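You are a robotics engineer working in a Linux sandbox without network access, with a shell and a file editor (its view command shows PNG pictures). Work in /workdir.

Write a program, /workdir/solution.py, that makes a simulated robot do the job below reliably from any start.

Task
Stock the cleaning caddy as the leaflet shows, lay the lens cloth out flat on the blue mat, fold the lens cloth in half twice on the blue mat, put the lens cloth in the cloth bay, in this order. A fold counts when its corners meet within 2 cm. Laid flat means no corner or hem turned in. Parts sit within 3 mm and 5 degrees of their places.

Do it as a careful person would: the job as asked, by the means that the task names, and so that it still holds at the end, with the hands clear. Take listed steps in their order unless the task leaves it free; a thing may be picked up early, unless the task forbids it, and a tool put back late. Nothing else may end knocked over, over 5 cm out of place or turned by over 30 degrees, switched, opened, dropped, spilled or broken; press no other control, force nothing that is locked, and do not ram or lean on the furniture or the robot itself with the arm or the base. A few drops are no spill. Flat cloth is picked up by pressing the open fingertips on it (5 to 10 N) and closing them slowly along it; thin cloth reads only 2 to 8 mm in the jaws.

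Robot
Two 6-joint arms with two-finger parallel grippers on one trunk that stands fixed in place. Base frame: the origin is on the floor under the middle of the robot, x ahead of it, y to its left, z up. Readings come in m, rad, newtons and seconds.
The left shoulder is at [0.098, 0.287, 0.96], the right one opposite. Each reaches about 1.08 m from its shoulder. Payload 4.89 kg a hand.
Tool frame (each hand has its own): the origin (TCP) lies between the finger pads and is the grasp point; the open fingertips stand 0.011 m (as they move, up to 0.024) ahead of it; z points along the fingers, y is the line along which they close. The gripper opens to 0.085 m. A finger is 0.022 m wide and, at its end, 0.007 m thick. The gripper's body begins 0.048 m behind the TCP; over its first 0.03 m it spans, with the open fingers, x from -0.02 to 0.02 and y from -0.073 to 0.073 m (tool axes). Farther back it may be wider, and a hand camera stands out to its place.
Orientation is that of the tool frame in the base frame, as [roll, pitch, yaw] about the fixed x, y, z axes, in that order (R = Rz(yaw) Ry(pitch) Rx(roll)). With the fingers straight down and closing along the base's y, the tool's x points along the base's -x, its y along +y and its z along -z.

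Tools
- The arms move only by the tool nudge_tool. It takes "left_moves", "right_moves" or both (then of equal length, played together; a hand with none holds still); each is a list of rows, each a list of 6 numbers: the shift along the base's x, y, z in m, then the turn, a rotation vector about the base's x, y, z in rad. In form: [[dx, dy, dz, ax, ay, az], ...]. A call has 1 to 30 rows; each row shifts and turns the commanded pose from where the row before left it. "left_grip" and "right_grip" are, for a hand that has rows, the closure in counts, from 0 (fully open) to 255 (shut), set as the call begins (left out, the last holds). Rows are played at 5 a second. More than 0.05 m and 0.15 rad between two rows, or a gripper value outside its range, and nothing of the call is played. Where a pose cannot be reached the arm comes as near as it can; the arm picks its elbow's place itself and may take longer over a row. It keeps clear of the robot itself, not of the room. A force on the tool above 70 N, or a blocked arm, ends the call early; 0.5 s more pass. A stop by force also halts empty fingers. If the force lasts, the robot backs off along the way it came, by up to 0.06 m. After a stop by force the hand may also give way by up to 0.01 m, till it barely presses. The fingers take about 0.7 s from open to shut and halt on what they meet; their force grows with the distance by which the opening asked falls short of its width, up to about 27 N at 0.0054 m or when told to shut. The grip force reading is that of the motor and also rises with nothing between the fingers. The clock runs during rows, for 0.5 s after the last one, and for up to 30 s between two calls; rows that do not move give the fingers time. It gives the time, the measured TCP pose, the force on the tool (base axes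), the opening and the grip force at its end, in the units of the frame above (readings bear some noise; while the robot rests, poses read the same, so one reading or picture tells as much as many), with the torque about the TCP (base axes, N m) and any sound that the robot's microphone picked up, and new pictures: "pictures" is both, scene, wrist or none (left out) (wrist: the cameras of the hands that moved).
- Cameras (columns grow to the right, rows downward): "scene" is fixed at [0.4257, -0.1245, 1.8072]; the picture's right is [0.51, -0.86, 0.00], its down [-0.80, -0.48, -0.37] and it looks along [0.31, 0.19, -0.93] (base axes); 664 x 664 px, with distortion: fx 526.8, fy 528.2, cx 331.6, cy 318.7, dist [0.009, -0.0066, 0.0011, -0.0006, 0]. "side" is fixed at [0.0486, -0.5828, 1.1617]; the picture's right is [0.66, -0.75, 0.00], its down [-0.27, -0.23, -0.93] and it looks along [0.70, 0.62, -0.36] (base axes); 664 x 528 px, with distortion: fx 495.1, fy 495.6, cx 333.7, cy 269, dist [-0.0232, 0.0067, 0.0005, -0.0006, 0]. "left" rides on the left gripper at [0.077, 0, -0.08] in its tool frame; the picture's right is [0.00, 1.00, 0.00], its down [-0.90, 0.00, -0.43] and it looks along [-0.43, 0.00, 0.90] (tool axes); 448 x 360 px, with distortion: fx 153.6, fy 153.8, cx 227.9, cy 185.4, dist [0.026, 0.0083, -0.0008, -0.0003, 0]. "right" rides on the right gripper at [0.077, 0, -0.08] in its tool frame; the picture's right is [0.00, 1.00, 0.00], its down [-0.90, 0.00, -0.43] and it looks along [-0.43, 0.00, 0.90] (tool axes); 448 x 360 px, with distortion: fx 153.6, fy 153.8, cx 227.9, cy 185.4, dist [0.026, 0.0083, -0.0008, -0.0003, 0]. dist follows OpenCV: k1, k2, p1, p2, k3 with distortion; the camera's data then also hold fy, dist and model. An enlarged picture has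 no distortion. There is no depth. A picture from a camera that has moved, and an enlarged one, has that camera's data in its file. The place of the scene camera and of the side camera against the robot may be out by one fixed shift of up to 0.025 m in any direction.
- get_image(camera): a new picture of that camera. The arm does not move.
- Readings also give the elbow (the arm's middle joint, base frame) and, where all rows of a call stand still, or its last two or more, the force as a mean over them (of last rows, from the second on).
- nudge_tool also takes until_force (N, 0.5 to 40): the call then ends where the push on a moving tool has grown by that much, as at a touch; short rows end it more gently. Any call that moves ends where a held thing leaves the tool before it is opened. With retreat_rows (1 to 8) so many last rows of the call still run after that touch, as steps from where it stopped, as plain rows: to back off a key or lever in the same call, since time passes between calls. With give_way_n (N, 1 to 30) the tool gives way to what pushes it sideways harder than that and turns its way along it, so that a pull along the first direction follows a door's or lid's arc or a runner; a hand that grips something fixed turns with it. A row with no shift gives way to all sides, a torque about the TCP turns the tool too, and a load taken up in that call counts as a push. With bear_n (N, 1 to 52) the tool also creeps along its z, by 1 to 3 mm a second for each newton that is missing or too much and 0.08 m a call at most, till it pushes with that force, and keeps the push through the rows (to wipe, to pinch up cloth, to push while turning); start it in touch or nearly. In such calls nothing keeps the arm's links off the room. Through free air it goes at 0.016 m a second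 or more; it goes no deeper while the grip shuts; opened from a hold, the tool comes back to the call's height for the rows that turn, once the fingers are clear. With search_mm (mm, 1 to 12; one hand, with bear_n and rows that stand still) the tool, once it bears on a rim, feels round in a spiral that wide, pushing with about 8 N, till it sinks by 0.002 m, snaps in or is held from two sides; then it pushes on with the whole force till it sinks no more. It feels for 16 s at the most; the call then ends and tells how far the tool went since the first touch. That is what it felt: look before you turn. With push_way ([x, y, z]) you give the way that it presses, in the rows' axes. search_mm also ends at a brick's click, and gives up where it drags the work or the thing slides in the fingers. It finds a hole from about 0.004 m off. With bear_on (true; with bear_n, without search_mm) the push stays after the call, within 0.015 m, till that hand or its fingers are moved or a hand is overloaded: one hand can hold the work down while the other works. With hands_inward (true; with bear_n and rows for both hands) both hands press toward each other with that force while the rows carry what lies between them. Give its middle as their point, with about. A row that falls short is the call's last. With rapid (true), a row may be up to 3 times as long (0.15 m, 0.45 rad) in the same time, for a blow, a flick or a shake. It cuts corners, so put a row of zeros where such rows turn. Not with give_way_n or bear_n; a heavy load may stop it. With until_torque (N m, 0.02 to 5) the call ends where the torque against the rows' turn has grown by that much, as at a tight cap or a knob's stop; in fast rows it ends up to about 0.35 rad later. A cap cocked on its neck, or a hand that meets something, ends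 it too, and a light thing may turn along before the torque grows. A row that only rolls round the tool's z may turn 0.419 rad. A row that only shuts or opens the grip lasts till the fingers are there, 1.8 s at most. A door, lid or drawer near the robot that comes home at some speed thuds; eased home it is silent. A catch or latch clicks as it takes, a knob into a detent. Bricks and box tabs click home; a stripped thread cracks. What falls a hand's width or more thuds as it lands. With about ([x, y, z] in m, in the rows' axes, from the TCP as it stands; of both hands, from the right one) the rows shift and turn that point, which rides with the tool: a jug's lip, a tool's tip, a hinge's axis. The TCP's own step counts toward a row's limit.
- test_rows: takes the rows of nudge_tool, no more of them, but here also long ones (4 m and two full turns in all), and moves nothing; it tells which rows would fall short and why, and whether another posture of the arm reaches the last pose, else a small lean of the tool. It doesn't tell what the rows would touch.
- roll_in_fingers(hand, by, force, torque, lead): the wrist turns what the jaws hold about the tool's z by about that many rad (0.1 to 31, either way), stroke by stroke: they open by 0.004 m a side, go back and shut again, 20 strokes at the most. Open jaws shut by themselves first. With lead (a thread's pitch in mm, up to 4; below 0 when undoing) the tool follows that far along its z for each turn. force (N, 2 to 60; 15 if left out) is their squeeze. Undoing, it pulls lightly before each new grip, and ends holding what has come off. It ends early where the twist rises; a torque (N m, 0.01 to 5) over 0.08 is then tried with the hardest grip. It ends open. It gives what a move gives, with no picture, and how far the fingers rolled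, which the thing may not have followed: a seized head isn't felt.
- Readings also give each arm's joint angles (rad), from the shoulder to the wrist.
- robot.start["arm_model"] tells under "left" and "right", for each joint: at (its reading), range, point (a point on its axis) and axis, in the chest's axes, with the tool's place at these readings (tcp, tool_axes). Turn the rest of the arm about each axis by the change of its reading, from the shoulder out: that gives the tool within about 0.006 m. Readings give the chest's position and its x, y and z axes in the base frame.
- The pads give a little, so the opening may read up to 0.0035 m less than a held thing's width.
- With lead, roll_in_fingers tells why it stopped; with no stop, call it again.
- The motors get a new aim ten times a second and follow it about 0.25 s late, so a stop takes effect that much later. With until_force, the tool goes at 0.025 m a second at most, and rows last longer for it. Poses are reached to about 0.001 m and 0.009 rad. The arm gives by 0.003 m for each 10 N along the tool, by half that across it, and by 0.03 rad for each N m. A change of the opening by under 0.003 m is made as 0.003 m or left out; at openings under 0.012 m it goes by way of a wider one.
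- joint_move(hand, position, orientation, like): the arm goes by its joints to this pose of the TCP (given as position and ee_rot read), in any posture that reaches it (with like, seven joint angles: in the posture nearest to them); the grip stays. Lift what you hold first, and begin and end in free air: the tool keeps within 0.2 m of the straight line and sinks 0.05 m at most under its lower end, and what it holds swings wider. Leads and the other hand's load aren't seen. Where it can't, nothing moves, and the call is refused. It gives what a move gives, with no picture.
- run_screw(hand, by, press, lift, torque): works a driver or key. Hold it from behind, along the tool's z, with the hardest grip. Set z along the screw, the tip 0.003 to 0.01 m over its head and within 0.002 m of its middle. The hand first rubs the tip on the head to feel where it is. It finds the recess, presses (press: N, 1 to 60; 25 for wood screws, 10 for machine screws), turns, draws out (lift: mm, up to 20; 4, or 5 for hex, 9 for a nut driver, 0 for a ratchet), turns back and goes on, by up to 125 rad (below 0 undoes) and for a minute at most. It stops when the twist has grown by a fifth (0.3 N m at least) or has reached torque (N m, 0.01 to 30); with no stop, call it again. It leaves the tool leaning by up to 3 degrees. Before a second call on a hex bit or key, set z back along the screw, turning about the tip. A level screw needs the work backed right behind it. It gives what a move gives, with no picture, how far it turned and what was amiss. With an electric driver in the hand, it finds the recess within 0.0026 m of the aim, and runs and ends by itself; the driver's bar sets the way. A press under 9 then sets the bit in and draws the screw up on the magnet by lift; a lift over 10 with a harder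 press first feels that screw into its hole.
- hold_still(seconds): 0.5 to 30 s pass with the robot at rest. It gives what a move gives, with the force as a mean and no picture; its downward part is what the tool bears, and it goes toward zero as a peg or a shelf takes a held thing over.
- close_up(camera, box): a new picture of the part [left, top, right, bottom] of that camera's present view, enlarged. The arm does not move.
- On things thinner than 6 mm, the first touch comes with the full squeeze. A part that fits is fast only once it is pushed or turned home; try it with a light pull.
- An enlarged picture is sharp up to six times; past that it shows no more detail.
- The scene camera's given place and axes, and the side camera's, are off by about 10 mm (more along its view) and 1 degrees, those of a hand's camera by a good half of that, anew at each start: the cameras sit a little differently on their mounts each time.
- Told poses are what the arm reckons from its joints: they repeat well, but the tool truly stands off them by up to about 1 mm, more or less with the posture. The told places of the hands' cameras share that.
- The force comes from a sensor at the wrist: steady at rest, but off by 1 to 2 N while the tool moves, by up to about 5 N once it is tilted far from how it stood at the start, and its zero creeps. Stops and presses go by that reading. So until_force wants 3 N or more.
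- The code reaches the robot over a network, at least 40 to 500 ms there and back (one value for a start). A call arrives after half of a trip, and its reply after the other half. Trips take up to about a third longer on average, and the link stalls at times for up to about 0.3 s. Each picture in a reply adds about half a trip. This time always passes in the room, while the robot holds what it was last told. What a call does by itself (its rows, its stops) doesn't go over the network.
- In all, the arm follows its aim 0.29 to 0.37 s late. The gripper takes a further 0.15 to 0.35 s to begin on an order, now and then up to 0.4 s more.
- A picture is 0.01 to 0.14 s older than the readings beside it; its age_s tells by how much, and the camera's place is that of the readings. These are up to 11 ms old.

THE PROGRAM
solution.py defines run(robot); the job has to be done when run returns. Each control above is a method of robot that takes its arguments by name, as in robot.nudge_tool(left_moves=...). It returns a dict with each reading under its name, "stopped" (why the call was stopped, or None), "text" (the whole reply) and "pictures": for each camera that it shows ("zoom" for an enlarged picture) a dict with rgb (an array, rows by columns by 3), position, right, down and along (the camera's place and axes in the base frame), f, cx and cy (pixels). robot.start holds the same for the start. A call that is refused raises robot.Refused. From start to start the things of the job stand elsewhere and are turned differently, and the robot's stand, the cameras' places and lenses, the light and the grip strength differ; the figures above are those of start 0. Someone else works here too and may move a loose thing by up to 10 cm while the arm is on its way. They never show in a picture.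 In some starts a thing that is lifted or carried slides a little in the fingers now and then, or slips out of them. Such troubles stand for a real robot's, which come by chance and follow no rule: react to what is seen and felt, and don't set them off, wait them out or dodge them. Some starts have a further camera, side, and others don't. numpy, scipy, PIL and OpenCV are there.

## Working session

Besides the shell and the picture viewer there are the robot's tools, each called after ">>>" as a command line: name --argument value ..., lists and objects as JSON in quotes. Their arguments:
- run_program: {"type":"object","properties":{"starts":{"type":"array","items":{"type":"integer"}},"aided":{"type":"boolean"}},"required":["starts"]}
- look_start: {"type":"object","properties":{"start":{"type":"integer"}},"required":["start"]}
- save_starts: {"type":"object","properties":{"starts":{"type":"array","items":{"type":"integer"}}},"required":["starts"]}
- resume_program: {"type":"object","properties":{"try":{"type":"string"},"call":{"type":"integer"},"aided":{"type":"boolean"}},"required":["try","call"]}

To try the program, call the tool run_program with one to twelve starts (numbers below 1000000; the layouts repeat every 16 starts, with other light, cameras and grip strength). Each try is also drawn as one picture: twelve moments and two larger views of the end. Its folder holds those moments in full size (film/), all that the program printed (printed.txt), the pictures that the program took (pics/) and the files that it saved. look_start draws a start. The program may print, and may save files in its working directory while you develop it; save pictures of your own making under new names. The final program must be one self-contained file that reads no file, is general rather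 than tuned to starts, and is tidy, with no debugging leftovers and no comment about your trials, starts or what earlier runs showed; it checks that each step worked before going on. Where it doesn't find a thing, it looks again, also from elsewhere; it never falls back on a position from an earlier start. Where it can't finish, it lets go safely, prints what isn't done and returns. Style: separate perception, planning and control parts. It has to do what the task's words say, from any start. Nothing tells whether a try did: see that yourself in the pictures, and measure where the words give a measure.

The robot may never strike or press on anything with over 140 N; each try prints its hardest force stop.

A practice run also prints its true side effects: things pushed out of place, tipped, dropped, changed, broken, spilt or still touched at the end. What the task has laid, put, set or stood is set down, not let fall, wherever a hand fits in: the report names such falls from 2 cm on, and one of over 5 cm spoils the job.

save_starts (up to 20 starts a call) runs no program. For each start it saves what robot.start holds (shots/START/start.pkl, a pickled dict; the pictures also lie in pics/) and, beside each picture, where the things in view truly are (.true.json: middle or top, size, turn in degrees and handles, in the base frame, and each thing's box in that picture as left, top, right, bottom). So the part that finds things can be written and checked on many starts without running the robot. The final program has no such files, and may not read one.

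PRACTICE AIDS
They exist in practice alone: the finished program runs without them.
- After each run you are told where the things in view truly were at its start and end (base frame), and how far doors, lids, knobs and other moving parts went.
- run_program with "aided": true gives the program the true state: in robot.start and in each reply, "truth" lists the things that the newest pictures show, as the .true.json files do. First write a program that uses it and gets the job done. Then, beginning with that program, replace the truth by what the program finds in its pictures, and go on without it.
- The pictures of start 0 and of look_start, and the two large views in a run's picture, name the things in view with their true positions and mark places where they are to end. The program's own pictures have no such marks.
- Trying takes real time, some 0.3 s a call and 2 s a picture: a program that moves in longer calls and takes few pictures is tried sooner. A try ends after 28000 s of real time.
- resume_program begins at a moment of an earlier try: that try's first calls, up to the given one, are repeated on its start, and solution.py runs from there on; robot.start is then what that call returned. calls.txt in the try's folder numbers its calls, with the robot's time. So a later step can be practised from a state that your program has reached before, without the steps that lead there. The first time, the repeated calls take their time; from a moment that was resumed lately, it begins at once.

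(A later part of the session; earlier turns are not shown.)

```bash
cd /workdir && cat src/u_cloth.py
```

```text
# ---------------------------------------------------------------- the job: handling the cloth

def look_at_cloth(bench, layers=1):
    """The cloth as the scene camera shows it; if it does not, as a hand's camera does."""
    body, z = bench.body, bench.mat[3] + layers * CLOTH_THICKNESS
    for _ in range(2):
        rough = find_cloth(body.view("scene"), z)
        cloth = rough and find_cloth(body.view("scene", rough.middle, 0.27), z)
        if cloth:
            return cloth
    for hand in HANDS:
        cloth = None if holds(body, hand) else find_cloth(bench.look_down(hand, bench.point(-0.1, 0.3 * SIDE[hand])), z)
        if cloth and bench.on_bench(cloth.middle):
            return cloth
    raise Trouble("the lens cloth was not found")


def survey_cloth(bench, layers=1):
    bench.body.park()
    cloth = look_at_cloth(bench, layers); shot(bench,cloth)
    return cloth


def sight_corners(bench, hand, point, radius):
    """The cloth's corners round a point, from two looks of a hand's camera."""
    body, views = bench.body, []
    point, height = at(point, bench.height + 0.01), 0.13 + 0.9 * radius
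    for side in (1, -1):
        aside = side * SIDE[hand] * 0.25 * height * heading(arm_bearing(hand, point) + np.pi / 2)
        body.move({hand: [lookout(hand, point - aside, height)]}, {hand: 0.04}, rest=1)
        views.append(body.view(hand, point, radius))
    corners=find_corners(views, point[2]); cors(corners,views); return corners


def holds(body, hand):
    return 0.0007 < body.opening(hand) < 0.015


def both_hold(body):
    return all(holds(body, hand) for hand in HANDS)


def come_over(body, poses, opening, height=0.025):
    """Bring the open hands to a height over their poses; gives the reason if they did not get there."""
    if any(stretch(hand, pose) > 0.98 or norm(pose.lean) > 1.15 for hand, pose in poses.items()):
        return "out of reach"
    return (body.travel({hand: tips_at(hand, pose.tip + UP * 0.09, pose.yaw, pose.lean) for hand, pose in poses.items()},
                        dict.fromkeys(poses, opening))
            or body.move({hand: [pose.raised(height)] for hand, pose in poses.items()}, rest=1))


def pinch(body, poses, opening, force=7, stages=()):
    """Press the open fingertips on the cloth and close them along it."""
    body.move({hand: [pose.raised(0.004 - tip_setback(opening))] for hand, pose in poses.items()},
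              dict.fromkeys(poses, opening), step=0.02, until_force=10)
    body.stay(poses, 5, bear_n=force, push_way=DOWN)
    if opening>0.08: log('   corner tipz %.1f'%((body.tip(*poses)[2]-0.742)*1000))
    for stage in stages:
        body.stay(poses, 2, dict.fromkeys(poses, stage), bear_n=force, push_way=DOWN)
        body.stay(poses, 2, bear_n=force, push_way=DOWN)
    body.stay(poses, 2, dict.fromkeys(poses, 0.0), bear_n=force, push_way=DOWN)
    return lift_pinch(body, poses)


def lift_pinch(body, hands):
    """Raise the shut hands a little; unless each has cloth, they let go again."""
    body.shift(dict.fromkeys(hands, UP * 0.02), 2)
    plog(body,hands)
    if all(body.opening(hand) > 0.0012 for hand in hands):
        return True
    let_go(body, hands)
    return False


def pinch_span(body, cloth, span, opening):
    """Pinch the cloth with both hands, if it still lies where it was seen."""
    poses = {hand: on_fingertips(pose) for hand, pose in span.poses(level=True).items()}
    log('span',span.middle,'%.2f %.3f'%(span.angle,span.width),workable(poses),[p.lean[:2] for p in poses.values()])
    return (workable(poses) and not come_over(body, poses, opening) and cloth.unmoved(body.view("left"), span.tip("left"))
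            and pinch(body, poses, opening))


def pinch_tip(bench, hand, corner, depth, opening, winding=0.0):
    """Pinch a tip of the cloth with the jaws across it, that far inside it."""
    poses = {hand: corner_grip(hand, replace(corner, point=at(corner.point, bench.floor(corner.point) + CLOTH_THICKNESS)), depth, winding)}
    return not come_over(bench.body, poses, opening, 0.035) and pinch(bench.body, poses, opening, 9)


def take_corner(bench, hand, corner, deeper=0.0):
    """Close the jaws across a corner, a little lower and deeper each time, so that they catch the top layer alone."""
    body, winding = bench.body, corner_turn(hand, corner)
    depth, first, least = PAR['corner'][hand]
    pose = corner_grip(hand, corner, depth + deeper, winding)
    if come_over(body, {hand: pose}, 0.04):
        return False
    room = 2 * pose.tip[2] - on_fingertips(pose).tip[2] - bench.floor(corner.point)
    for drop in np.arange(first, min(first + 0.008, room), 0.0012):
        body.move({hand: [pose.shifted(heading(corner.inward) * 1.2 * (drop - first) - UP * drop)]}, {hand: 0.04}, step=0.015, rest=1)
        body.jaws({hand: 0.02})
        body.jaws({hand: 0.0})
        log('   squeeze',hand,'%.4f'%drop,body.tip(hand),body.opening(hand))
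        if body.opening(hand) > least:
            return lift_pinch(body, [hand])
        body.jaws({hand: 0.04})
    body.move({hand: [pose.raised(0.01)]}, {hand: 0.03})
    return pinch(body, {hand: corner_grip(hand, corner, 0.024, winding).raised(CLOTH_THICKNESS - room)}, 0.03)


def span_now(body):
    span = Span.between(*map(body.tip, HANDS))
    return replace(span, twists=np.array([body.pose(hand).yaw - span.angle for hand in HANDS]))


def follow(body, stops, step=0.03):
    """Take the cloth through some spans; tells whether both hands still have it."""
    poses = [span.poses() for span in spans_along(stops, step)]
    stopped = body.move({hand: [both[hand] for both in poses] for hand in HANDS}, step=1.2 * step)
    if stopped: log('follow',stopped[:60])
    return not stopped and both_hold(body)


def draw_taut(body, span, most):
    """Part the hands till the cloth pulls at them; gives the span a little short of that."""
    count = int(min(30, (most - span.width) / 0.003))
    if count > 0:
        body.shift({hand: span.outward(hand) * 0.0015 * count for hand in HANDS}, count, until_force=4)
    log('taut %.3f'%span_now(body).width,[body.opening(h) for h in HANDS]); cl('hang')
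    return replace(span, width=span_now(body).width - 0.005)


def hang(body, span, middle, angle):
    """Lift the pinched cloth till it hangs free and bring it over a place; gives the span there, or None."""
    now = span_now(body)
    span = replace(span, middle=now.middle, angle=now.angle, width=now.width + 0.003)
    lifted = replace(span, tilt=0.0).at_height(middle[2])
    top = replace(lifted, middle=middle, angle=angle)
    if not follow(body, [span, lifted, top]):
        return None
    body.stay(HANDS, 3)
    return top


def lower(body, span, height):
    """Bring the fingertips to a height over the span."""
    body.move({hand: [on_fingertips(pose).raised(height)] for hand, pose in span.poses().items()}, step=0.01, rest=1)


def lay_down(body, top, end, direction, length, height, drag=0.0):
    """From where the cloth hangs, draw it over the mat to the span's end place."""
    way = [replace(end.shifted(shift), tilt=share * end.tilt) for shift, share in trail(direction, length, height, drag)]
    if not both_hold(body) or not follow(body, [top, *way[:-1]]):
        return False
    lower(body, end, height)
    return True


def drop_hem(body, opening, sweep=np.zeros(3)):
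    """Open both hands, moving on by `sweep` so that the inner fingers do not push the hem back, and rise straight."""
    body.shift(dict.fromkeys(HANDS, sweep), 3, dict.fromkeys(HANDS, opening))
    body.shift(dict.fromkeys(HANDS, UP * 0.04), 3)


def let_go(body, hands, away=np.zeros(3), opening=0.035):
    body.stay(hands, 2, dict.fromkeys(hands, opening))
    poses = {hand: body.pose(hand) for hand in hands}
    body.move({hand: [pose.shifted(away * 0.015 - pose.axes[:, 2] * 0.03), tips_at(hand, pose.tip + UP * 0.09, pose.yaw, pose.lean)]
               for hand, pose in poses.items()}, step=0.025)


def trail_out(bench, hand, turning=0.0):
    """Let the cloth hang from one hand, turn it about so far and draw it out over the mat to the left, still holding it."""
    body, end = bench.body, bench.point(-0.07, 0.25 + 0.05 * SIDE[hand])
    body.park([other for other in HANDS if other != hand])
    now = body.pose(hand)
    yaw = np.copysign(np.pi / 2, np.sin(now.yaw + turning))
    room = min(1.0, (caddy_gap(bench.caddy.pose, end[None]) - 0.14) / 0.43)
    way = [tips_at(hand, end + shift * [1, room, 1], yaw, leaning(SIDE[hand] * LEFT, 0.8 * share)) for shift, share in trail(LEFT, 0.41, 0.02)]
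    body.move({hand: [tips_at(hand, at(now.tip, way[0].tip[2]), now.yaw), way[0]]}, step=0.035, rest=4)
    body.move({hand: way[1:]}, step=0.03)


def put_cloth_down(bench):
    """Lay whatever still hangs from the hands on the mat, and let go."""
    body = bench.body
    if both_hold(body):
        span = span_now(body)
        low = replace(span, middle=bench.point(-0.05, 0.1, 0.025), angle=np.pi / 2)
        follow(body, [span, span.shifted(UP * 0.05), replace(low, middle=at(low.middle, span.middle[2] + 0.05)), low])
    held = [hand for hand in HANDS if holds(body, hand)]
    if len(held) == 1:
        trail_out(bench, *held)
    if held:
        let_go(body, held)


# ---------------------------------------------------------------- the job: laying the cloth flat

def take_first_corner(bench, point, radius, rank):
    """The left hand takes the corner round a point that ranks highest; gives it, or None."""
    rough = max(sight_corners(bench, "left", point, radius), key=rank, default=None)
    close = rough and [corner for corner in sight_corners(bench, "left", rough.point, 0.05) if norm(corner.point - rough.point) < 0.015]
    if not close:
        return None
    corner = replace(rough, point=at(close[0].point, (close[0].point[2] + rough.point[2]) / 2), inward=close[0].inward)
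    return corner if take_corner(bench, "left", corner) else None


def turn_back(body, corner):
    """Draw the flap that the left hand holds back over its fold, which bares the next corner."""
    now = body.pose("left")
    start, way = at(now.tip, corner.point[2]), corner.unfolded
    body.move({"left": [tips_at("left", start + way * share + UP * height, now.yaw, leaning(way, lean))
                        for share, height, lean in ((0.4, 0.06, 0.35), (0.8, 0.04, 0.7), (1.15, 0.012, 0.9))]}, step=0.02)


def take_next_corner(bench, cloth, deeper):
    """The right hand takes the corner that the flap in the left hand has bared; gives it, or None."""
    held = bench.body.tip("left")

    def best(corners):
        corners = [corner for corner in corners if abs(norm(corner.point - held) - 0.22) < 0.035 and corner.notch >= 0.45]
        return max(corners, key=lambda corner: min(corner.notch, 1) - corner.angle - 10 * abs(norm(corner.point - held) - 0.22), default=None)

    cors([cloth.corner(index) for index in cloth.tips],None)
    rough = best(map(cloth.corner, cloth.tips))
    corner = rough and (best(sight_corners(bench, "right", rough.point, 0.07)) or best(sight_corners(bench, "right", rough.point, 0.1)))
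    return corner if corner and take_corner(bench, "right", corner, deeper) else None


def lay_by_corners(bench, turns):
    """Lift the cloth by the two corners in the hands, turning each so far, and lay it on the mat from the near edge on."""
    body, span = bench.body, span_now(bench.body)
    yaws = np.array([body.pose(hand).yaw for hand in HANDS]) + turns
    top = Span(bench.point(-0.12, 0, CLOTH + 0.033), np.pi / 2, min(span.width + 0.03, 0.25), yaws - np.pi / 2)
    if follow(body, [span, replace(span.shifted(UP * 0.08), width=min(span.width, top.width)), top]):
        top = draw_taut(body, top, 0.294)
        if lay_down(body, top, replace(top, middle=bench.point(0.128, 0, CLOTH_THICKNESS)), AHEAD, 0.29, 0.004):
            let_go(body, HANDS, AHEAD)


def open_by_flap(bench, cloth):
    """Open a heap that has a corner turned over on its top: by that corner and the one that it hides."""
    body = bench.body
    first = take_first_corner(bench, cloth.middle, 0.19, lambda corner: min(corner.notch, 1) + 50 * corner.point[2])
    if first and first.turned and norm(first.unfolded) < 0.2:
        turn_back(body, first)
        for deeper in (0.0, 0.005):
            second = holds(body, "left") and take_next_corner(bench, look_at_cloth(bench), deeper)
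            if second and both_hold(body):
                return lay_by_corners(bench, [corner_turn("left", first), corner_turn("right", second)])
            body.park(["right"])


def take_diagonal(bench, cloth):
    """Take two opposite corners of any heap. What hangs lowest from a hand is a corner; from a corner, the opposite one."""
    body = bench.body
    tip = cloth.far_tip(bench.point(0.25, -0.35))
    for least in (0.36, 0.35, 0.3):
        if not pinch_tip(bench, "left", tip, 0.028, 0.045):
            return False
        trail_out(bench, "left", -np.pi / 2 - tip.inward)
        cloth = look_at_cloth(bench); shot(bench,cloth)
        tip = cloth.far_tip(body.tip("left"))
        log('tail',tip.point,norm(tip.point - body.tip("left")))
        if not holds(body, "left"):
            return False
        if norm(tip.point - body.tip("left")) > least:
            return pinch_tip(bench, "right", tip, 0.034, 0.05)
        let_go(body, ["left"], LEFT)
    return False


def open_by_diagonal(bench, cloth):
    """Open any heap: lay it as a triangle, keep one end of the long side and take the upper layer's tip."""
    body = bench.body
    if not take_diagonal(bench, cloth):
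        return
    span = span_now(body)
    end = replace(span, middle=bench.point(-0.16, 0.03, CLOTH_THICKNESS), angle=np.pi / 2, width=min(span.width + 0.01, 0.37))
    top = end.shifted(UP * 0.25 + AHEAD * 0.21)
    if not follow(body, [span, span.shifted(UP * 0.1), top]) or not lay_down(body, top, end, -AHEAD, 0.2, 0.008):
        return
    let_go(body, ["right"], -LEFT)
    for deeper in (0.0, 0.015, 0.03):
        body.park(["right"])
        cloth = look_at_cloth(bench, 2); shot(bench,cloth)
        apex = replace(cloth.far_tip(end.middle - AHEAD), inward=np.pi)
        winding = corner_turn("right", apex)
        if holds(body, "left") and pinch_tip(bench, "right", apex, PAR['apex'][0] + deeper, PAR['apex'][1], winding):
            return lay_by_corners(bench, [-np.pi / 4, winding])


def lay_again(bench, cloth, directions):
    """Take a cloth that lies nearly flat by the corners on one of some sides and lay it anew, from the far edge on."""
    body, span = bench.body, hem_span(cloth, directions)
    top = pinch_span(body, cloth, span, 0.045) and hang(body, span, bench.point(0.15, 0, 0.3), np.pi / 2)
    if top and lay_down(body, top, replace(top, middle=bench.point(-0.135, 0, CLOTH_THICKNESS)), -AHEAD, 0.266, PAR['ha'], 0.03):
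        let_go(body, HANDS, -AHEAD)


def on_mat(bench, cloth):
    return abs(local(cloth.outline, bench.mat)[:, :2]).max() < MAT / 2 + 0.002


def lay_flat(bench, fresh):
    """Lay the cloth flat on the mat; `fresh` if it has not been handled yet."""
    hems = (-AHEAD, LEFT, -LEFT)
    for _ in range(12):
        cloth = survey_cloth(bench)
        if cloth.flat and on_mat(bench, cloth) and not PAR.get('again'):
            return cloth
        if cloth.spread > 0.7:
            lay_again(bench, cloth, hems[1:] if PAR.pop('again',0) else hems)
            hems = (LEFT, -LEFT)
        else:
            (open_by_flap if fresh else open_by_diagonal)(bench, cloth)
            hems = (-AHEAD, LEFT, -LEFT)
        fresh = False
        put_cloth_down(bench)
    raise Trouble("the lens cloth does not lie flat")


# ---------------------------------------------------------------- the job: folding the cloth and putting it away

def sight_hem(bench, guess):
    """The ends of the hem that trails behind the hands, each from its hand's camera, as a span; `guess` is one."""
    ends = []
    for hand in HANDS:
        cloth = find_cloth(bench.body.view(hand, guess.tip(hand), 0.09), guess.middle[2])
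        end = cloth and cloth.corner_near(guess.tip(hand), -guess.ahead, guess.outward(hand))
        ends.append(end if cloth and norm(end - guess.tip(hand)) < 0.06 else guess.tip(hand))
        T=own(); j=norm(T-ends[-1]).argmin(); log('   seen',hand,'ABCD'[j],'landed',np.round((T[j]-guess.tip(hand))*1000),'err',np.round((ends[-1]-T[j])*1000))
    return Span.between(*ends)


def lay_lower_half(bench, top, start):
    """Draw the hanging cloth's lower half out from a place; gives the hands' span and the hem that trails, or None."""
    way = [replace(top, middle=start + top.ahead * ahead + UP * up) for ahead, up in PAR['way1']]
    if not follow(bench.body, [span_now(bench.body), *way], 0.025):
        return None
    bench.body.stay(HANDS, 1)
    return way[-1], sight_hem(bench, replace(top, middle=start - top.ahead * 0.022 - UP * CLOTH_THICKNESS, width=top.width + 0.024))


def fold_once(bench, cloth):
    """Hang the cloth by its near hem, lay its lower half on the mat and bring the hem back over it.

    That way the pinched hem is not turned over. The strip ends with its crease to the left and its near end a
    little over the bench's edge. The weave makes the cloth trail to one side, and the corner on the other side
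    of the pinched hem stand out farther.
    """
    body, span = bench.body, Span.between(*cloth.ends(-AHEAD)).inset(0.012, 0.0115)
    place = bench.point(bench.edge + PAR['x1'], np.clip(-bench.mat[1], -0.1, 0.1) - 0.055, 2 * CLOTH_THICKNESS)
    start = place + AHEAD * 0.0065
    top = pinch_span(body, cloth, span, 0.045) and hang(body, span, start - LEFT * 0.08 + UP * 0.296, np.pi + bench.mat[2])
    for _ in range(3):
        laid = top and lay_lower_half(bench, top, start)
        if not laid:
            return
        span, hem = laid
        drift, miss = (hem.middle - start) @ AHEAD, (hem.middle - place) @ AHEAD
        log('   seen drift %.4f miss %.4f'%(drift,miss))
        if abs(miss) < 0.0055:
            break
        start = start - AHEAD * miss
    end = hem.inset(0.012, PAR['reach1'][::1 if drift < 0 else -1]).at_height(start[2])
    end = replace(end, twists=top.twists, width=top.width + np.clip(end.width - top.width, -0.005, 0.004))
    if follow(body, [span, *arch(span, end, ((0.4, 0.085), (0.86, 0.02+PAR['h1'])))], 0.025):
        lower(body, end, PAR['h1'])
        drop_hem(body, PAR['rel1'], -end.ahead * PAR['sweep1'])


def take_overhang(bench, cloth, span):
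    """Take both layers by their faces where they stand over the bench's edge, with a finger from below."""
    body, opening = bench.body, 0.04
    finger = opening / 2 * (span.ahead * np.cos(span.tilt) - UP * np.sin(span.tilt))
    level = span.shifted(finger + span.ahead * PAR['dx2'])
    under = level.shifted(-UP * 0.018)
    before = under.shifted(-span.ahead * 0.045).poses()
    if come_over(body, before, opening, 0.04) or not cloth.unmoved(body.view("left"), span.tip("left") + span.ahead * 0.07):
        return None
    if body.move({hand: [before[hand], under.poses()[hand], level.poses()[hand]] for hand in HANDS}, step=0.015, rest=1):
        return None
    log('   under',[body.force(h) for h in HANDS]); wpic(body,'right','f2o')
    body.jaws(dict.fromkeys(HANDS, opening / 2))
    body.jaws(dict.fromkeys(HANDS, 0.0))
    return level.shifted(UP * 0.02) if lift_pinch(body, HANDS) else None


def overhangs(bench, cloth):
    return bench.edge - local(cloth.ends(-AHEAD), bench.mat)[:, 0]


def fold_again(bench, cloth):
    """Take the strip's near end, draw the strip to where its far end is in easy reach, and lay the near end over on it."""
    body, overhang, aside = bench.body, overhangs(bench, cloth), np.array(PAR['aside2'])
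    log('   overhang',overhang)
    ends = [bench.point(bench.edge, y, PAR['z2']) for y in local(cloth.ends(-AHEAD), bench.mat)[:, 1]]
    span = take_overhang(bench, cloth, replace(Span.between(*ends).inset(aside, 0.0), tilt=-PAR['th2']))
    drawn = span and span.shifted(-AHEAD * np.clip(span.middle[0] - PAR['pull2'], 0.03, 0.09))
    if not span or not follow(body, [span, drawn], 0.015):
        return
    body.stay(HANDS, 1)
    far = look_at_cloth(bench, 2).ends(AHEAD)[::-1]
    T=own(); o=np.argsort(T[:,0]); log('   overhang far err',np.round((far[1]-T[o[2:]])*1000).tolist(),far[0]-far[1]); gaps('pull')
    end = Span.between(*far).at_height(bench.mat[3] + 4 * CLOTH_THICKNESS).inset(aside, -overhang - PAR['reach2'])
    width = span.width + np.clip(end.width - span.width, -0.004, 0.003)
    end = replace(end.shifted(end.outward("right") * (end.width - width) / 2), width=width, tilt=PAR['t2'])
    top=PAR['top2']
    if follow(body, [drawn, *arch(drawn, end, ((0.12, 0.06), (0.3, 0.85*top), (0.5, top), (0.7, 0.85*top), (0.93, 0.02+PAR['h2'])))], 0.025):
        lower(body, end, PAR['h2']); plog(body,HANDS)
        drop_hem(body, PAR['rel2'], end.ahead * PAR['sweep2'])


def fold_twice(bench, fresh):
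    """Lay the cloth flat and fold it; tells whether that worked. A fold that did not get going is tried again."""
    cloth = lay_flat(bench, fresh)
    for _ in range(5):
        if cloth.flat:
            fold_once(bench, cloth)
        elif cloth.folded(1) and overhangs(bench, cloth).min() > 0.003:
            fold_again(bench, cloth)
        else:
            break
        put_cloth_down(bench)
        cloth = survey_cloth(bench, 2)
    return cloth.folded(2) and on_mat(bench, cloth)


def gather_corner(bench, hand, cloth, guess, ahead):
    """Sweep all layers of a far corner of the folded cloth together between the wide open jaws; gives the grip, or None."""
    body, inward = bench.body, -unit(ahead + SIDE[hand] * np.cross(UP, ahead))
    if come_over(body, {hand: sweep_grip(hand, cloth, guess, inward)}, STROKE, 0.05):
        return None
    cloth = find_cloth(body.view(hand, guess + inward * 0.02, 0.09), guess[2] + 2 * CLOTH_THICKNESS)
    corner = cloth and at(cloth.corner_near(guess, ahead, SIDE[hand] * np.cross(UP, ahead)), guess[2])
    if not cloth or norm(corner - guess) > 0.045:
        return None
    pose = sweep_grip(hand, cloth, corner, inward)
    log('   corner',hand,np.round((corner-guess)*1000),*(np.round((own()-pose.tip)*1000).astype(int) if hand=='right' else []))
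    body.move({hand: [pose.raised(0.04)]})
    return pose if pinch(body, {hand: pose}, STROKE, 10, PAR['kstage']) else None


def take_loose_corners(bench, cloth, guess, ahead):
    """The right hand takes all four corners of the folded cloth; if it sees one left lying, it takes them anew."""
    body = bench.body
    for last in (False, False, True):
        pose = gather_corner(bench, "right", cloth, guess, ahead)
        if not pose:
            return False
        inward = heading(pose.yaw)
        body.move({"right": [pose.shifted(inward * 0.03 + UP * 0.035)]}, step=0.015, rest=2)
        place = np.vstack([circle(*pose.tip[:2], radius, pose.tip[2] + 0.001, 12) for radius in (0.003, 0.007, 0.011)])
        v=body.view("right", pose.tip, 0.05); NS[0]+=1; save('w%dk1'%NS[0],v)
        log('   corner left behind %.2f'%cloth_share(v,place),*np.round((own()-body.tip('right'))*1000).astype(int))
        if cloth_share(v, place) < 0.12 or last:
            body.move({"right": [tips_at("right", pose.tip + inward * 0.005 + UP * 0.015, pose.yaw, leaning(-LEFT, 0.45))]}, step=0.015)
            return holds(body, "right")
        body.move({"right": [pose.raised(0.004)]}, step=0.015, rest=1)
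        let_go(body, ["right"], opening=0.05)


def lift_folded(bench, cloth):
    """Take the folded cloth by its far corners, the loose ones first, and lift it till it hangs; gives the span, or None."""
    body = bench.body
    right, left = (at(end, bench.mat[3]) for end in cloth.ends(AHEAD))
    ahead = Span.between(left, right).ahead
    if not take_loose_corners(bench, cloth, right, ahead):
        return None
    if not any(gather_corner(bench, "left", cloth, left, ahead) for _ in range(2)) or not both_hold(body):
        let_go(body, HANDS)
        return None
    span = replace(span_now(body), splay=np.array([0.0, 0.45]))
    top = replace(span, middle=at(span.middle - ahead * 0.11, bench.mat[3] + 0.2), tilt=-PAR['kt'], splay=np.array(PAR['kspl']))
    if not follow(body, [span, span.toward(top, 0.3), top], 0.025):
        return None
    plog(body,HANDS); gaps('hang'); log('   centre',np.array(TRUTH['lens cloth']['centre'])-top.middle,'width',top.width)
    return top


def lay_in_bay(bench, top):
    """Lower the hanging cloth's crease into the bay at its end wall and lay the cloth toward the wells."""
    body, caddy = bench.body, bench.caddy
    end = replace(top, middle=caddy.point(0, BAY_MIDDLE + PAR['end3'], CADDY_HEIGHT - BAY_FLOOR - CLOTH_THICKNESS),
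                  angle=wrap(caddy.pose[2] + np.pi), tilt=-PAR['t3'])
    way = [replace(end.shifted(UP * up - end.ahead * back), tilt=end.tilt + share * (top.tilt - end.tilt))
           for back, up, share in ((0.11, 0.2, 1), (0.11, 0.15, 1), (0.13, 0.125, 1), (0.105, 0.095, 0.9), (0.035, 0.035, 0.3), (0.003, 0.015, 0))]
    if follow(body, [top, *way], 0.025):
        lower(body, end, PAR['h3']); plog(body,HANDS)
        log('   bay',[body.force(h) for h in HANDS],np.array(TRUTH['lens cloth']['centre'])-end.middle)
        drop_hem(body, PAR['rel3'])


def in_bay(caddy, cloth):
    beyond = abs(local(cloth.outline, caddy.pose)[:, :2] - [0, BAY_MIDDLE]) - np.array(BAY) / 2
    log('beyond',beyond.max(0))
    return beyond.max() < 0.008


def put_away(bench):
    """Draw the caddy beside the folded cloth, where both hands reach its bay, and lay the cloth in; tells whether it is in."""
    body = bench.body
    for _ in range(4):
        cloth = survey_cloth(bench, 2)
        bench.look_for_caddy()
        if not cloth.folded(2) or in_bay(bench.caddy, cloth):
            return in_bay(bench.caddy, cloth)
        goal = beside_cloth(bench.mat, cloth)
        if not bench.caddy_at(goal, 0.018):
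            move_caddy(body, bench, goal, 0.018)
            cloth = survey_cloth(bench, 2)
        top = lift_folded(bench, cloth)
        if top:
            lay_in_bay(bench, top)
        put_cloth_down(bench)
    return in_bay(bench.caddy, survey_cloth(bench, 2))
```

```bash
cd /workdir && cat src/o_cloth.py src/h_cloth.py src/w_run.py
```

```text
# ---------------------------------------------------------------- planning: hands on the cloth

@dataclass
class Span:
    """The line between the two hands' fingertips, and how the hands stand to it."""
    middle: np.ndarray
    angle: float        # of the way from the right hand to the left
    width: float
    twists: np.ndarray = field(default_factory=lambda: np.array([-np.pi, 0.0]))     # the hands' yaws, less the angle
    tilt: float = 0.0   # of both hands, toward `ahead`
    splay: np.ndarray = field(default_factory=lambda: np.zeros(2))      # the least that each hand leans outward

    @classmethod
    def between(cls, left, right):
        return cls((left + right) / 2, np.pi / 2 + wrap(bearing(left - right) - np.pi / 2), norm(left - right))

    @property
    def ahead(self):
        return heading(self.angle - np.pi / 2)

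    def outward(self, hand):
        return SIDE[hand] * heading(self.angle)

    def tip(self, hand):
        return self.middle + self.outward(hand) * self.width / 2

    def shifted(self, shift):
        return replace(self, middle=self.middle + shift)

    def at_height(self, z):
        return replace(self, middle=at(self.middle, z))

    def inset(self, aside, ahead):
        """The span with its tips moved toward each other and ahead; each is one length, or the left's and the right's."""
        tips = [self.tip(hand) - self.outward(hand) * a + self.ahead * b
                for hand, a, b in zip(HANDS, np.broadcast_to(aside, 2), np.broadcast_to(ahead, 2))]
        return replace(Span.between(*tips), twists=self.twists, tilt=self.tilt, splay=self.splay)

    def toward(self, other, share):
        return Span(*(a + share * (b - a) for a, b in zip(vars(self).values(), vars(other).values())))

    def poses(self, level=False):
        """Both hands' poses, leant apart as far as keeps the arms clear; with `level`, each with its fingertips at one height."""
        def pose(hand, yaw, spread):
            away = heading(yaw) * (heading(yaw) @ self.outward(hand)) if level else self.outward(hand)
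            return unwound(hand, tips_at(hand, self.tip(hand), yaw, leaning(away, spread) + leaning(self.ahead, self.tilt), level))

        for spread in np.arange(0, 0.61, 0.04):
            poses = {hand: pose(hand, self.angle + twist, max(spread, splay)) for hand, twist, splay in zip(HANDS, self.twists, self.splay)}
            if arms_apart(poses) > 0.005:
                break
        return poses


def unwound(hand, pose):
    return replace(pose, yaw=pose.yaw - 1.01 * overwound(hand, pose))


def spans_along(stops, step=0.03):
    """Spans at small steps from each stop to the next."""
    return [a.toward(b, share) for a, b in zip(stops, stops[1:])
            for share in np.linspace(0, 1, int(max(norm(b.middle - a.middle) / step, abs(b.angle - a.angle) / 0.12)) + 2)[1:]]


def on_fingertips(pose):
    """The pose raised so far that the fingertips' lower edge, not their middle, is at its place."""
    return pose.raised(abs(pose.axes[2, :2]) @ [FINGER / 2, 0.007])


def workable(poses):
    return all(in_reach(hand, pose) for hand, pose in poses.items()) and arms_apart(poses) > -0.005


def lookout(hand, point, height):
    """The pose that has the hand's camera about that high over a point, on the far side of the fingers."""
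    yaw = arm_bearing(hand, point) - SIDE[hand] * 2.6
    return unwound(hand, tips_at(hand, point + UP * (height - 0.1) + heading(yaw) * 0.077, yaw))


def corner_turn(hand, corner):
    """How far a hand has to turn a corner so that the cloth trails flat behind hands that go away from the robot."""
    short = wrap(bearing([-1, -SIDE[hand]]) - corner.inward)
    if not corner.turned:
        return short
    flap = wrap(corner.inward + corner.side * np.pi / 4 + np.pi)
    return -2 * flap + wrap(short + 2 * flap)


def corner_grip(hand, corner, depth, winding=0.0):
    """The pose in which the jaws close across a corner, up to a depth, with room in the wrist's range to turn it after."""
    def cost(pose):
        return (20 * abs(overwound(hand, pose)) + 9 * abs(overwound(hand, replace(pose, yaw=pose.yaw + winding)))
                + abs(pose.yaw + SIDE[hand] * 1.2))

    inward = heading(corner.inward)
    pose = min((tips_at(hand, corner.point, corner.inward + halves * np.pi, level=True) for halves in range(-2, 3)), key=cost)
    for _ in range(3):
        edge = pose.axes[:, 0] * np.sign(pose.axes[:, 0] @ inward) * FINGER / 2
        pose = tips_at(hand, corner.point + inward * depth - edge + UP * min(edge[2], 0), unwound(hand, pose).yaw, level=True)
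    return pose


def trail(direction, length, height, drag=0.0):
    """The way that lays down what hangs by that length: shifts from its end, each with the share of the hand's last tilt."""
    return [(UP * up - direction * back, share) for back, up, share in
            ((length + 0.02 + drag, length + 0.03, 0), (length + 0.01 + 0.8 * drag, length, 0), (length, length - 0.03, 0),
             (0.045, 0.037, 1), (0.005, height + 0.01, 1), (0, height, 1))]


def hem_span(cloth, directions):
    """Where to take a cloth that lies nearly flat: across both corners of the best hem within reach on some sides."""
    spans = []
    for direction in directions:
        side = cloth.side(direction)
        span = replace(Span.between(side[0], side[-1]).inset(PAR['ina'], PAR['ina']), twists=np.array([-0.75, -0.25]) * np.pi)
        flaws = cloth.blunt(side[0]) + 1.0 * cloth.blunt(side[-1]) + 0.7 * abs(direction[1]) + 9 * (not workable(span.poses(level=True)))
        spans.append((span.width - 0.05 * flaws, span))
    return max(spans, key=lambda scored: scored[0])[1]


def arch(start, end, shape):
    """Spans on the way from one to another, each given as its share of the way and its height over the end."""
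    return [start.toward(end, share).at_height(end.middle[2] + height) for share, height in shape]


def sweep_grip(hand, cloth, corner, inward):
    """The pose in which the wide open jaws stand on the mat beside both edges of a corner, with the camera outside it."""
    across, near = np.cross(UP, inward), cloth.outline[norm(cloth.outline - corner) < 0.085] - corner
    depths = near @ inward
    for depth in depths.min() + np.arange(PAR['kd'][hand], 0.015, -0.001):
        aside = near[depths < depth] @ across
        if np.ptp(aside) < STROKE - 2 * PAR['km']:
            break
    log('   corner depth %.3f aside %.3f %.3f'%(depth-depths.min(),aside.min(),aside.max()))
    tip = corner + inward * (depth - FINGER / 2) + across * (aside.min() + aside.max()) / 2
    return on_fingertips(tips_at(hand, tip, usable_yaw(hand, corner, bearing(inward)), level=True))


def beside_cloth(mat, cloth):
    """The caddy's pose to the right of the folded cloth, with its bay toward the robot."""
    return np.array([*placed([-0.045, local(cloth.outline, mat)[:, 1].min() - 0.155, 0], mat)[:2], mat[2] - np.pi / 2])
# ---------------------------------------------------------------- perception: the cloth

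class Plan:
    """A view laid out on a level plane, a millimetre a cell; rows run along x and columns along y."""
    CELL = 0.001

    def __init__(self, view, middle, radius):
        steps = np.arange(-radius, radius, self.CELL)
        self.origin = middle - [radius, radius, 0]
        pixels = view.pixel(middle + np.stack(np.meshgrid(steps, steps, [0], indexing="ij"), axis=-1)[:, :, 0])
        self.rgb = view.sample(pixels) * view.shows(pixels)[..., None]

    def points(self, cells):
        return self.origin + self.CELL * np.column_stack([cells, np.zeros(len(cells))])


def yellow(rgb):
    red, green, blue = np.moveaxis(cv2.GaussianBlur(rgb, (0, 0), 1.0), -1, 0)
    return ((np.minimum(red, green) - blue) / (red + green + blue + 20) > 0.15) & (green > 0.68 * red)


def evenly(outline, step):
    """A closed outline, smoothed, counter-clockwise and with its points one step apart."""
    outline = uniform_filter1d(outline, 3, axis=0, mode="wrap")
    if np.cross(outline, np.roll(outline, -1, axis=0))[:, 2].sum() < 0:
        outline = outline[::-1]
    closed = np.vstack([outline, outline[:1]])
    lengths = np.r_[0, np.cumsum(norm(np.diff(closed, axis=0)))]
    return np.column_stack([np.interp(np.arange(0, lengths[-1], step), lengths, c) for c in closed.T])


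def side_axes(side):
    """The directions along a side of the cloth, counter-clockwise, and across it into the cloth."""
    along = unit(side[-len(side) // 6] - side[len(side) // 6])
    return along, np.cross(UP, along)


@dataclass
class Corner:
    """A sharp place of the cloth's outline."""
    point: np.ndarray
    inward: float       # the direction that halves it
    angle: float = np.pi / 2
    notch: float = 0.0  # how sharply the outline bends in beside it, as it does where one layer lies across another
    side: int = 1       # 1 if the notch follows it counter-clockwise round the cloth, else -1
    unfolded: np.ndarray = None     # the shift that would take it back over the next edge, if that is the fold of its flap

    @property
    def turned(self):
        return self.notch > 0.6


class Cloth:
    """The cloth as it shows from above."""
    STEP = 0.002

    def __init__(self, plan, cells):
        self.outline = evenly(plan.points(cells), self.STEP)
        mask = cv2.fillPoly(np.zeros(plan.rgb.shape[:2], np.uint8), [cells[:, ::-1].astype(np.int32)], 1)
        self.middle = plan.points(np.argwhere(mask)).mean(axis=0)
        self.spread = mask.sum() * plan.CELL ** 2 / CLOTH ** 2

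    def bends(self, length):
        """How far the outline turns at each point, over a length to either side; above 0 at a corner, below at a notch."""
        count = round(length / self.STEP)
        before, after = self.outline - np.roll(self.outline, count, axis=0), np.roll(self.outline, -count, axis=0) - self.outline
        return wrap(bearing(after.T) - bearing(before.T))

    def at(self, index):
        return np.take(self.outline, index, axis=0, mode="wrap")

    @cached_property
    def tips(self):
        """The outline's sharp places, as indices."""
        bends = self.bends(0.01)
        return np.flatnonzero((bends > 0.8) & (bends == maximum_filter1d(bends, 11, mode="wrap")))

    def corner(self, index):
        bends = self.bends(0.008)
        runs = {side: 1 + ((side * (self.tips - index) - 1) % len(self.outline)).min() for side in (1, -1)}
        notches = {side: -np.take(bends, index + side * np.arange(min(runs[side], 13)), mode="wrap").min() for side in runs}
        side = max(notches, key=notches.get)
        point, end = self.at(index), index - side * min(runs[-side], 75)
        across = np.cross(UP, unit(self.at(end - side * 40) - self.at(end - side * 5)))
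        before, after = (unit(self.at(index + k * 5) - self.at(index + k)) for k in (-1, 1))
        return Corner(point, bearing(before + after), np.arccos(before @ after), notches[side], side,
                      2 * across * ((self.at(end - side * 5) - point) @ across))

    def far_tip(self, point):
        """The tip that lies farthest from a point."""
        index = norm(self.outline - point).argmax()
        return Corner(self.at(index), bearing(sum(unit(self.at(index + k) - self.at(index)) for k in (-15, 15))))

    @cached_property
    def corners(self):
        """The four points of the outline that span the most, as indices in the outline's order."""
        hull = np.sort(cv2.convexHull(self.outline[:, :2].astype(np.float32), returnPoints=False)[:, 0])
        points = self.outline[hull]
        ways = points[None] - points[:, None]
        areas = np.cross(ways[:, :, None], ways[:, None])[..., 2]
        a, b = np.unravel_index(np.ptp(areas, axis=2).argmax(), ways.shape[:2])
        return np.sort(hull[[a, b, areas[a, b].argmin(), areas[a, b].argmax()]])

    @cached_property
    def sides(self):
        """The outline from each of the four corners to the next."""
        ends = [*self.corners, self.corners[0] + len(self.outline)]
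        return [self.at(range(a, b + 1)) for a, b in zip(ends, ends[1:])]

    def side(self, direction):
        """The side that faces a direction."""
        return max(self.sides, key=lambda side: side.mean(axis=0) @ direction)

    def blunt(self, point):
        """Whether the outline lacks a sharp corner at a point, as it does where the corner is turned in."""
        return self.bends(0.016)[norm(self.outline - point) < 0.007].max() < 1.08

    @cached_property
    def size(self):
        """The short and the long side of the smallest rectangle round it."""
        return np.sort(cv2.minAreaRect(self.outline[:, :2].astype(np.float32))[1])

    @property
    def flat(self):
        return self.spread > 0.915 and all(norm(side[0] - side[-1]) > 0.268 and not self.blunt(side[0]) for side in self.sides)

    def folded(self, times):
        """Whether the outline is that of the cloth folded in half so many times."""
        excess = self.size - CLOTH / np.array([2, times])
        return -0.02 < excess.min() and excess.max() < PAR['tol'] and self.spread * CLOTH ** 2 > 0.8 * self.size.prod()

    def unmoved(self, view, point):
        """Whether another view shows the cloth's edge near a point at the same place."""
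        inward = np.cross(UP, unit(np.roll(self.outline, -3, axis=0) - np.roll(self.outline, 3, axis=0)))
        near = norm(self.outline - point) < 0.06
        inner, outer = (cloth_share(view, (self.outline + offset * inward)[near]) for offset in (0.012, -0.015))
        log('   unmoved %.2f %.2f'%(inner,outer))
        return inner - outer > 0.25

    def edge(self, point, direction):
        """Where the way from a point along a direction last leaves the cloth."""
        offsets = self.outline - point
        aside = abs(offsets @ np.cross(UP, direction))
        return point + direction * (offsets @ direction)[aside <= max(self.STEP, aside.min())].max()

    def corner_near(self, guess, way, outward):
        """Where the edges that face `way` and `outward` meet, at the corner nearest to a guess."""
        near = self.outline[np.argsort(norm(self.outline - guess))[:70]]
        tip = near[(near @ (way + outward)).argmax()]
        beside = self.edge(tip - way * 0.025 - outward * 0.03, outward)
        return self.edge(beside - outward * 0.02, way) + outward * 0.02

    def ends(self, direction):
        """The two corners of the side that faces a direction, counter-clockwise."""
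        side = self.side(direction)
        along, inward = side_axes(side)
        return [self.corner_near(side[0], -inward, -along), self.corner_near(side[-1], -inward, along)]


def find_cloth(view, z):
    """The largest yellow patch that a view shows, taken to lie at a height, or None."""
    patches = blobs(yellow(view.rgb), 150)
    if not patches:
        return None
    points = view.on_plane(patches[0], z)
    plan = Plan(view, (points.min(axis=0) + points.max(axis=0)) / 2, min(0.3, np.ptp(points, axis=0).max() / 2 + 0.02))
    patches = blobs(yellow(plan.rgb), 1500)
    return Cloth(plan, patches[0][:, ::-1]) if patches else None


def cloth_share(view, points):
    """The share of some points at which a view shows the cloth."""
    columns, rows = np.clip(view.pixel(points), 0, view.size - 1).astype(int).T
    return yellow(view.rgb)[rows, columns].mean()


def find_corners(views, z):
    """The corners of the cloth that show in both of two views, each at its own height."""
    seen = []
    for view in views:
        cloth = find_cloth(view, z)
        seen.append([cloth.corner(index) for index in cloth.tips if view.shows(view.pixel(cloth.at(index)), 10)] if cloth else [])
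    corners = []
    for a, b in product(*seen):
        rays = np.column_stack([views[0].place - a.point, b.point - views[1].place])
        shares = np.linalg.lstsq(rays, b.point - a.point, rcond=None)[0]
        point = a.point + shares[0] * rays[:, 0]
        miss = norm(rays @ shares - b.point + a.point)
        if miss < 0.004 and abs(wrap(a.inward - b.inward)) < 0.5 and -0.02 < point[2] - z < 0.05:
            corners.append(replace(max(a, b, key=lambda corner: corner.notch), point=point,
                                   inward=a.inward + wrap(b.inward - a.inward) / 2, angle=(a.angle + b.angle) / 2))
    return corners



# ---------------------------------------------------------------- the job as a whole

def handle_cloth(bench):
    for attempt in range(4):
        clear_mat(bench.body, bench)
        if fold_twice(bench, fresh=not attempt) and put_away(bench):
            return
    raise Trouble("the lens cloth is not folded in its bay")


def give_up(body):
    """Lower whatever the hands hold till it rests, let go and draw back."""
    for hand in HANDS:
        if 0.0007 < body.opening(hand) and body.readings[hand + "_finger_force"] > 3:
            body.move({hand: [at_height(body.pose(hand), BENCH_HEIGHT + 0.035)]}, until_force=5)
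            let_go(body, [hand], opening=body.opening(hand) + 0.025)


def run(robot):
    body = Body(robot)
    bench = Bench(body)
    steps = ["stock the caddy", "lay the lens cloth flat, fold it twice and put it in the cloth bay"]
    try:
        bench.measure()
        stock_caddy(body, bench)
        steps.pop(0)
        handle_cloth(bench)
        print("The job is done.")
    except (Trouble, robot.Refused) as trouble:
        print(f"Not done: {'; '.join(steps)} ({trouble}).")
        give_up(body)
    body.park()
```

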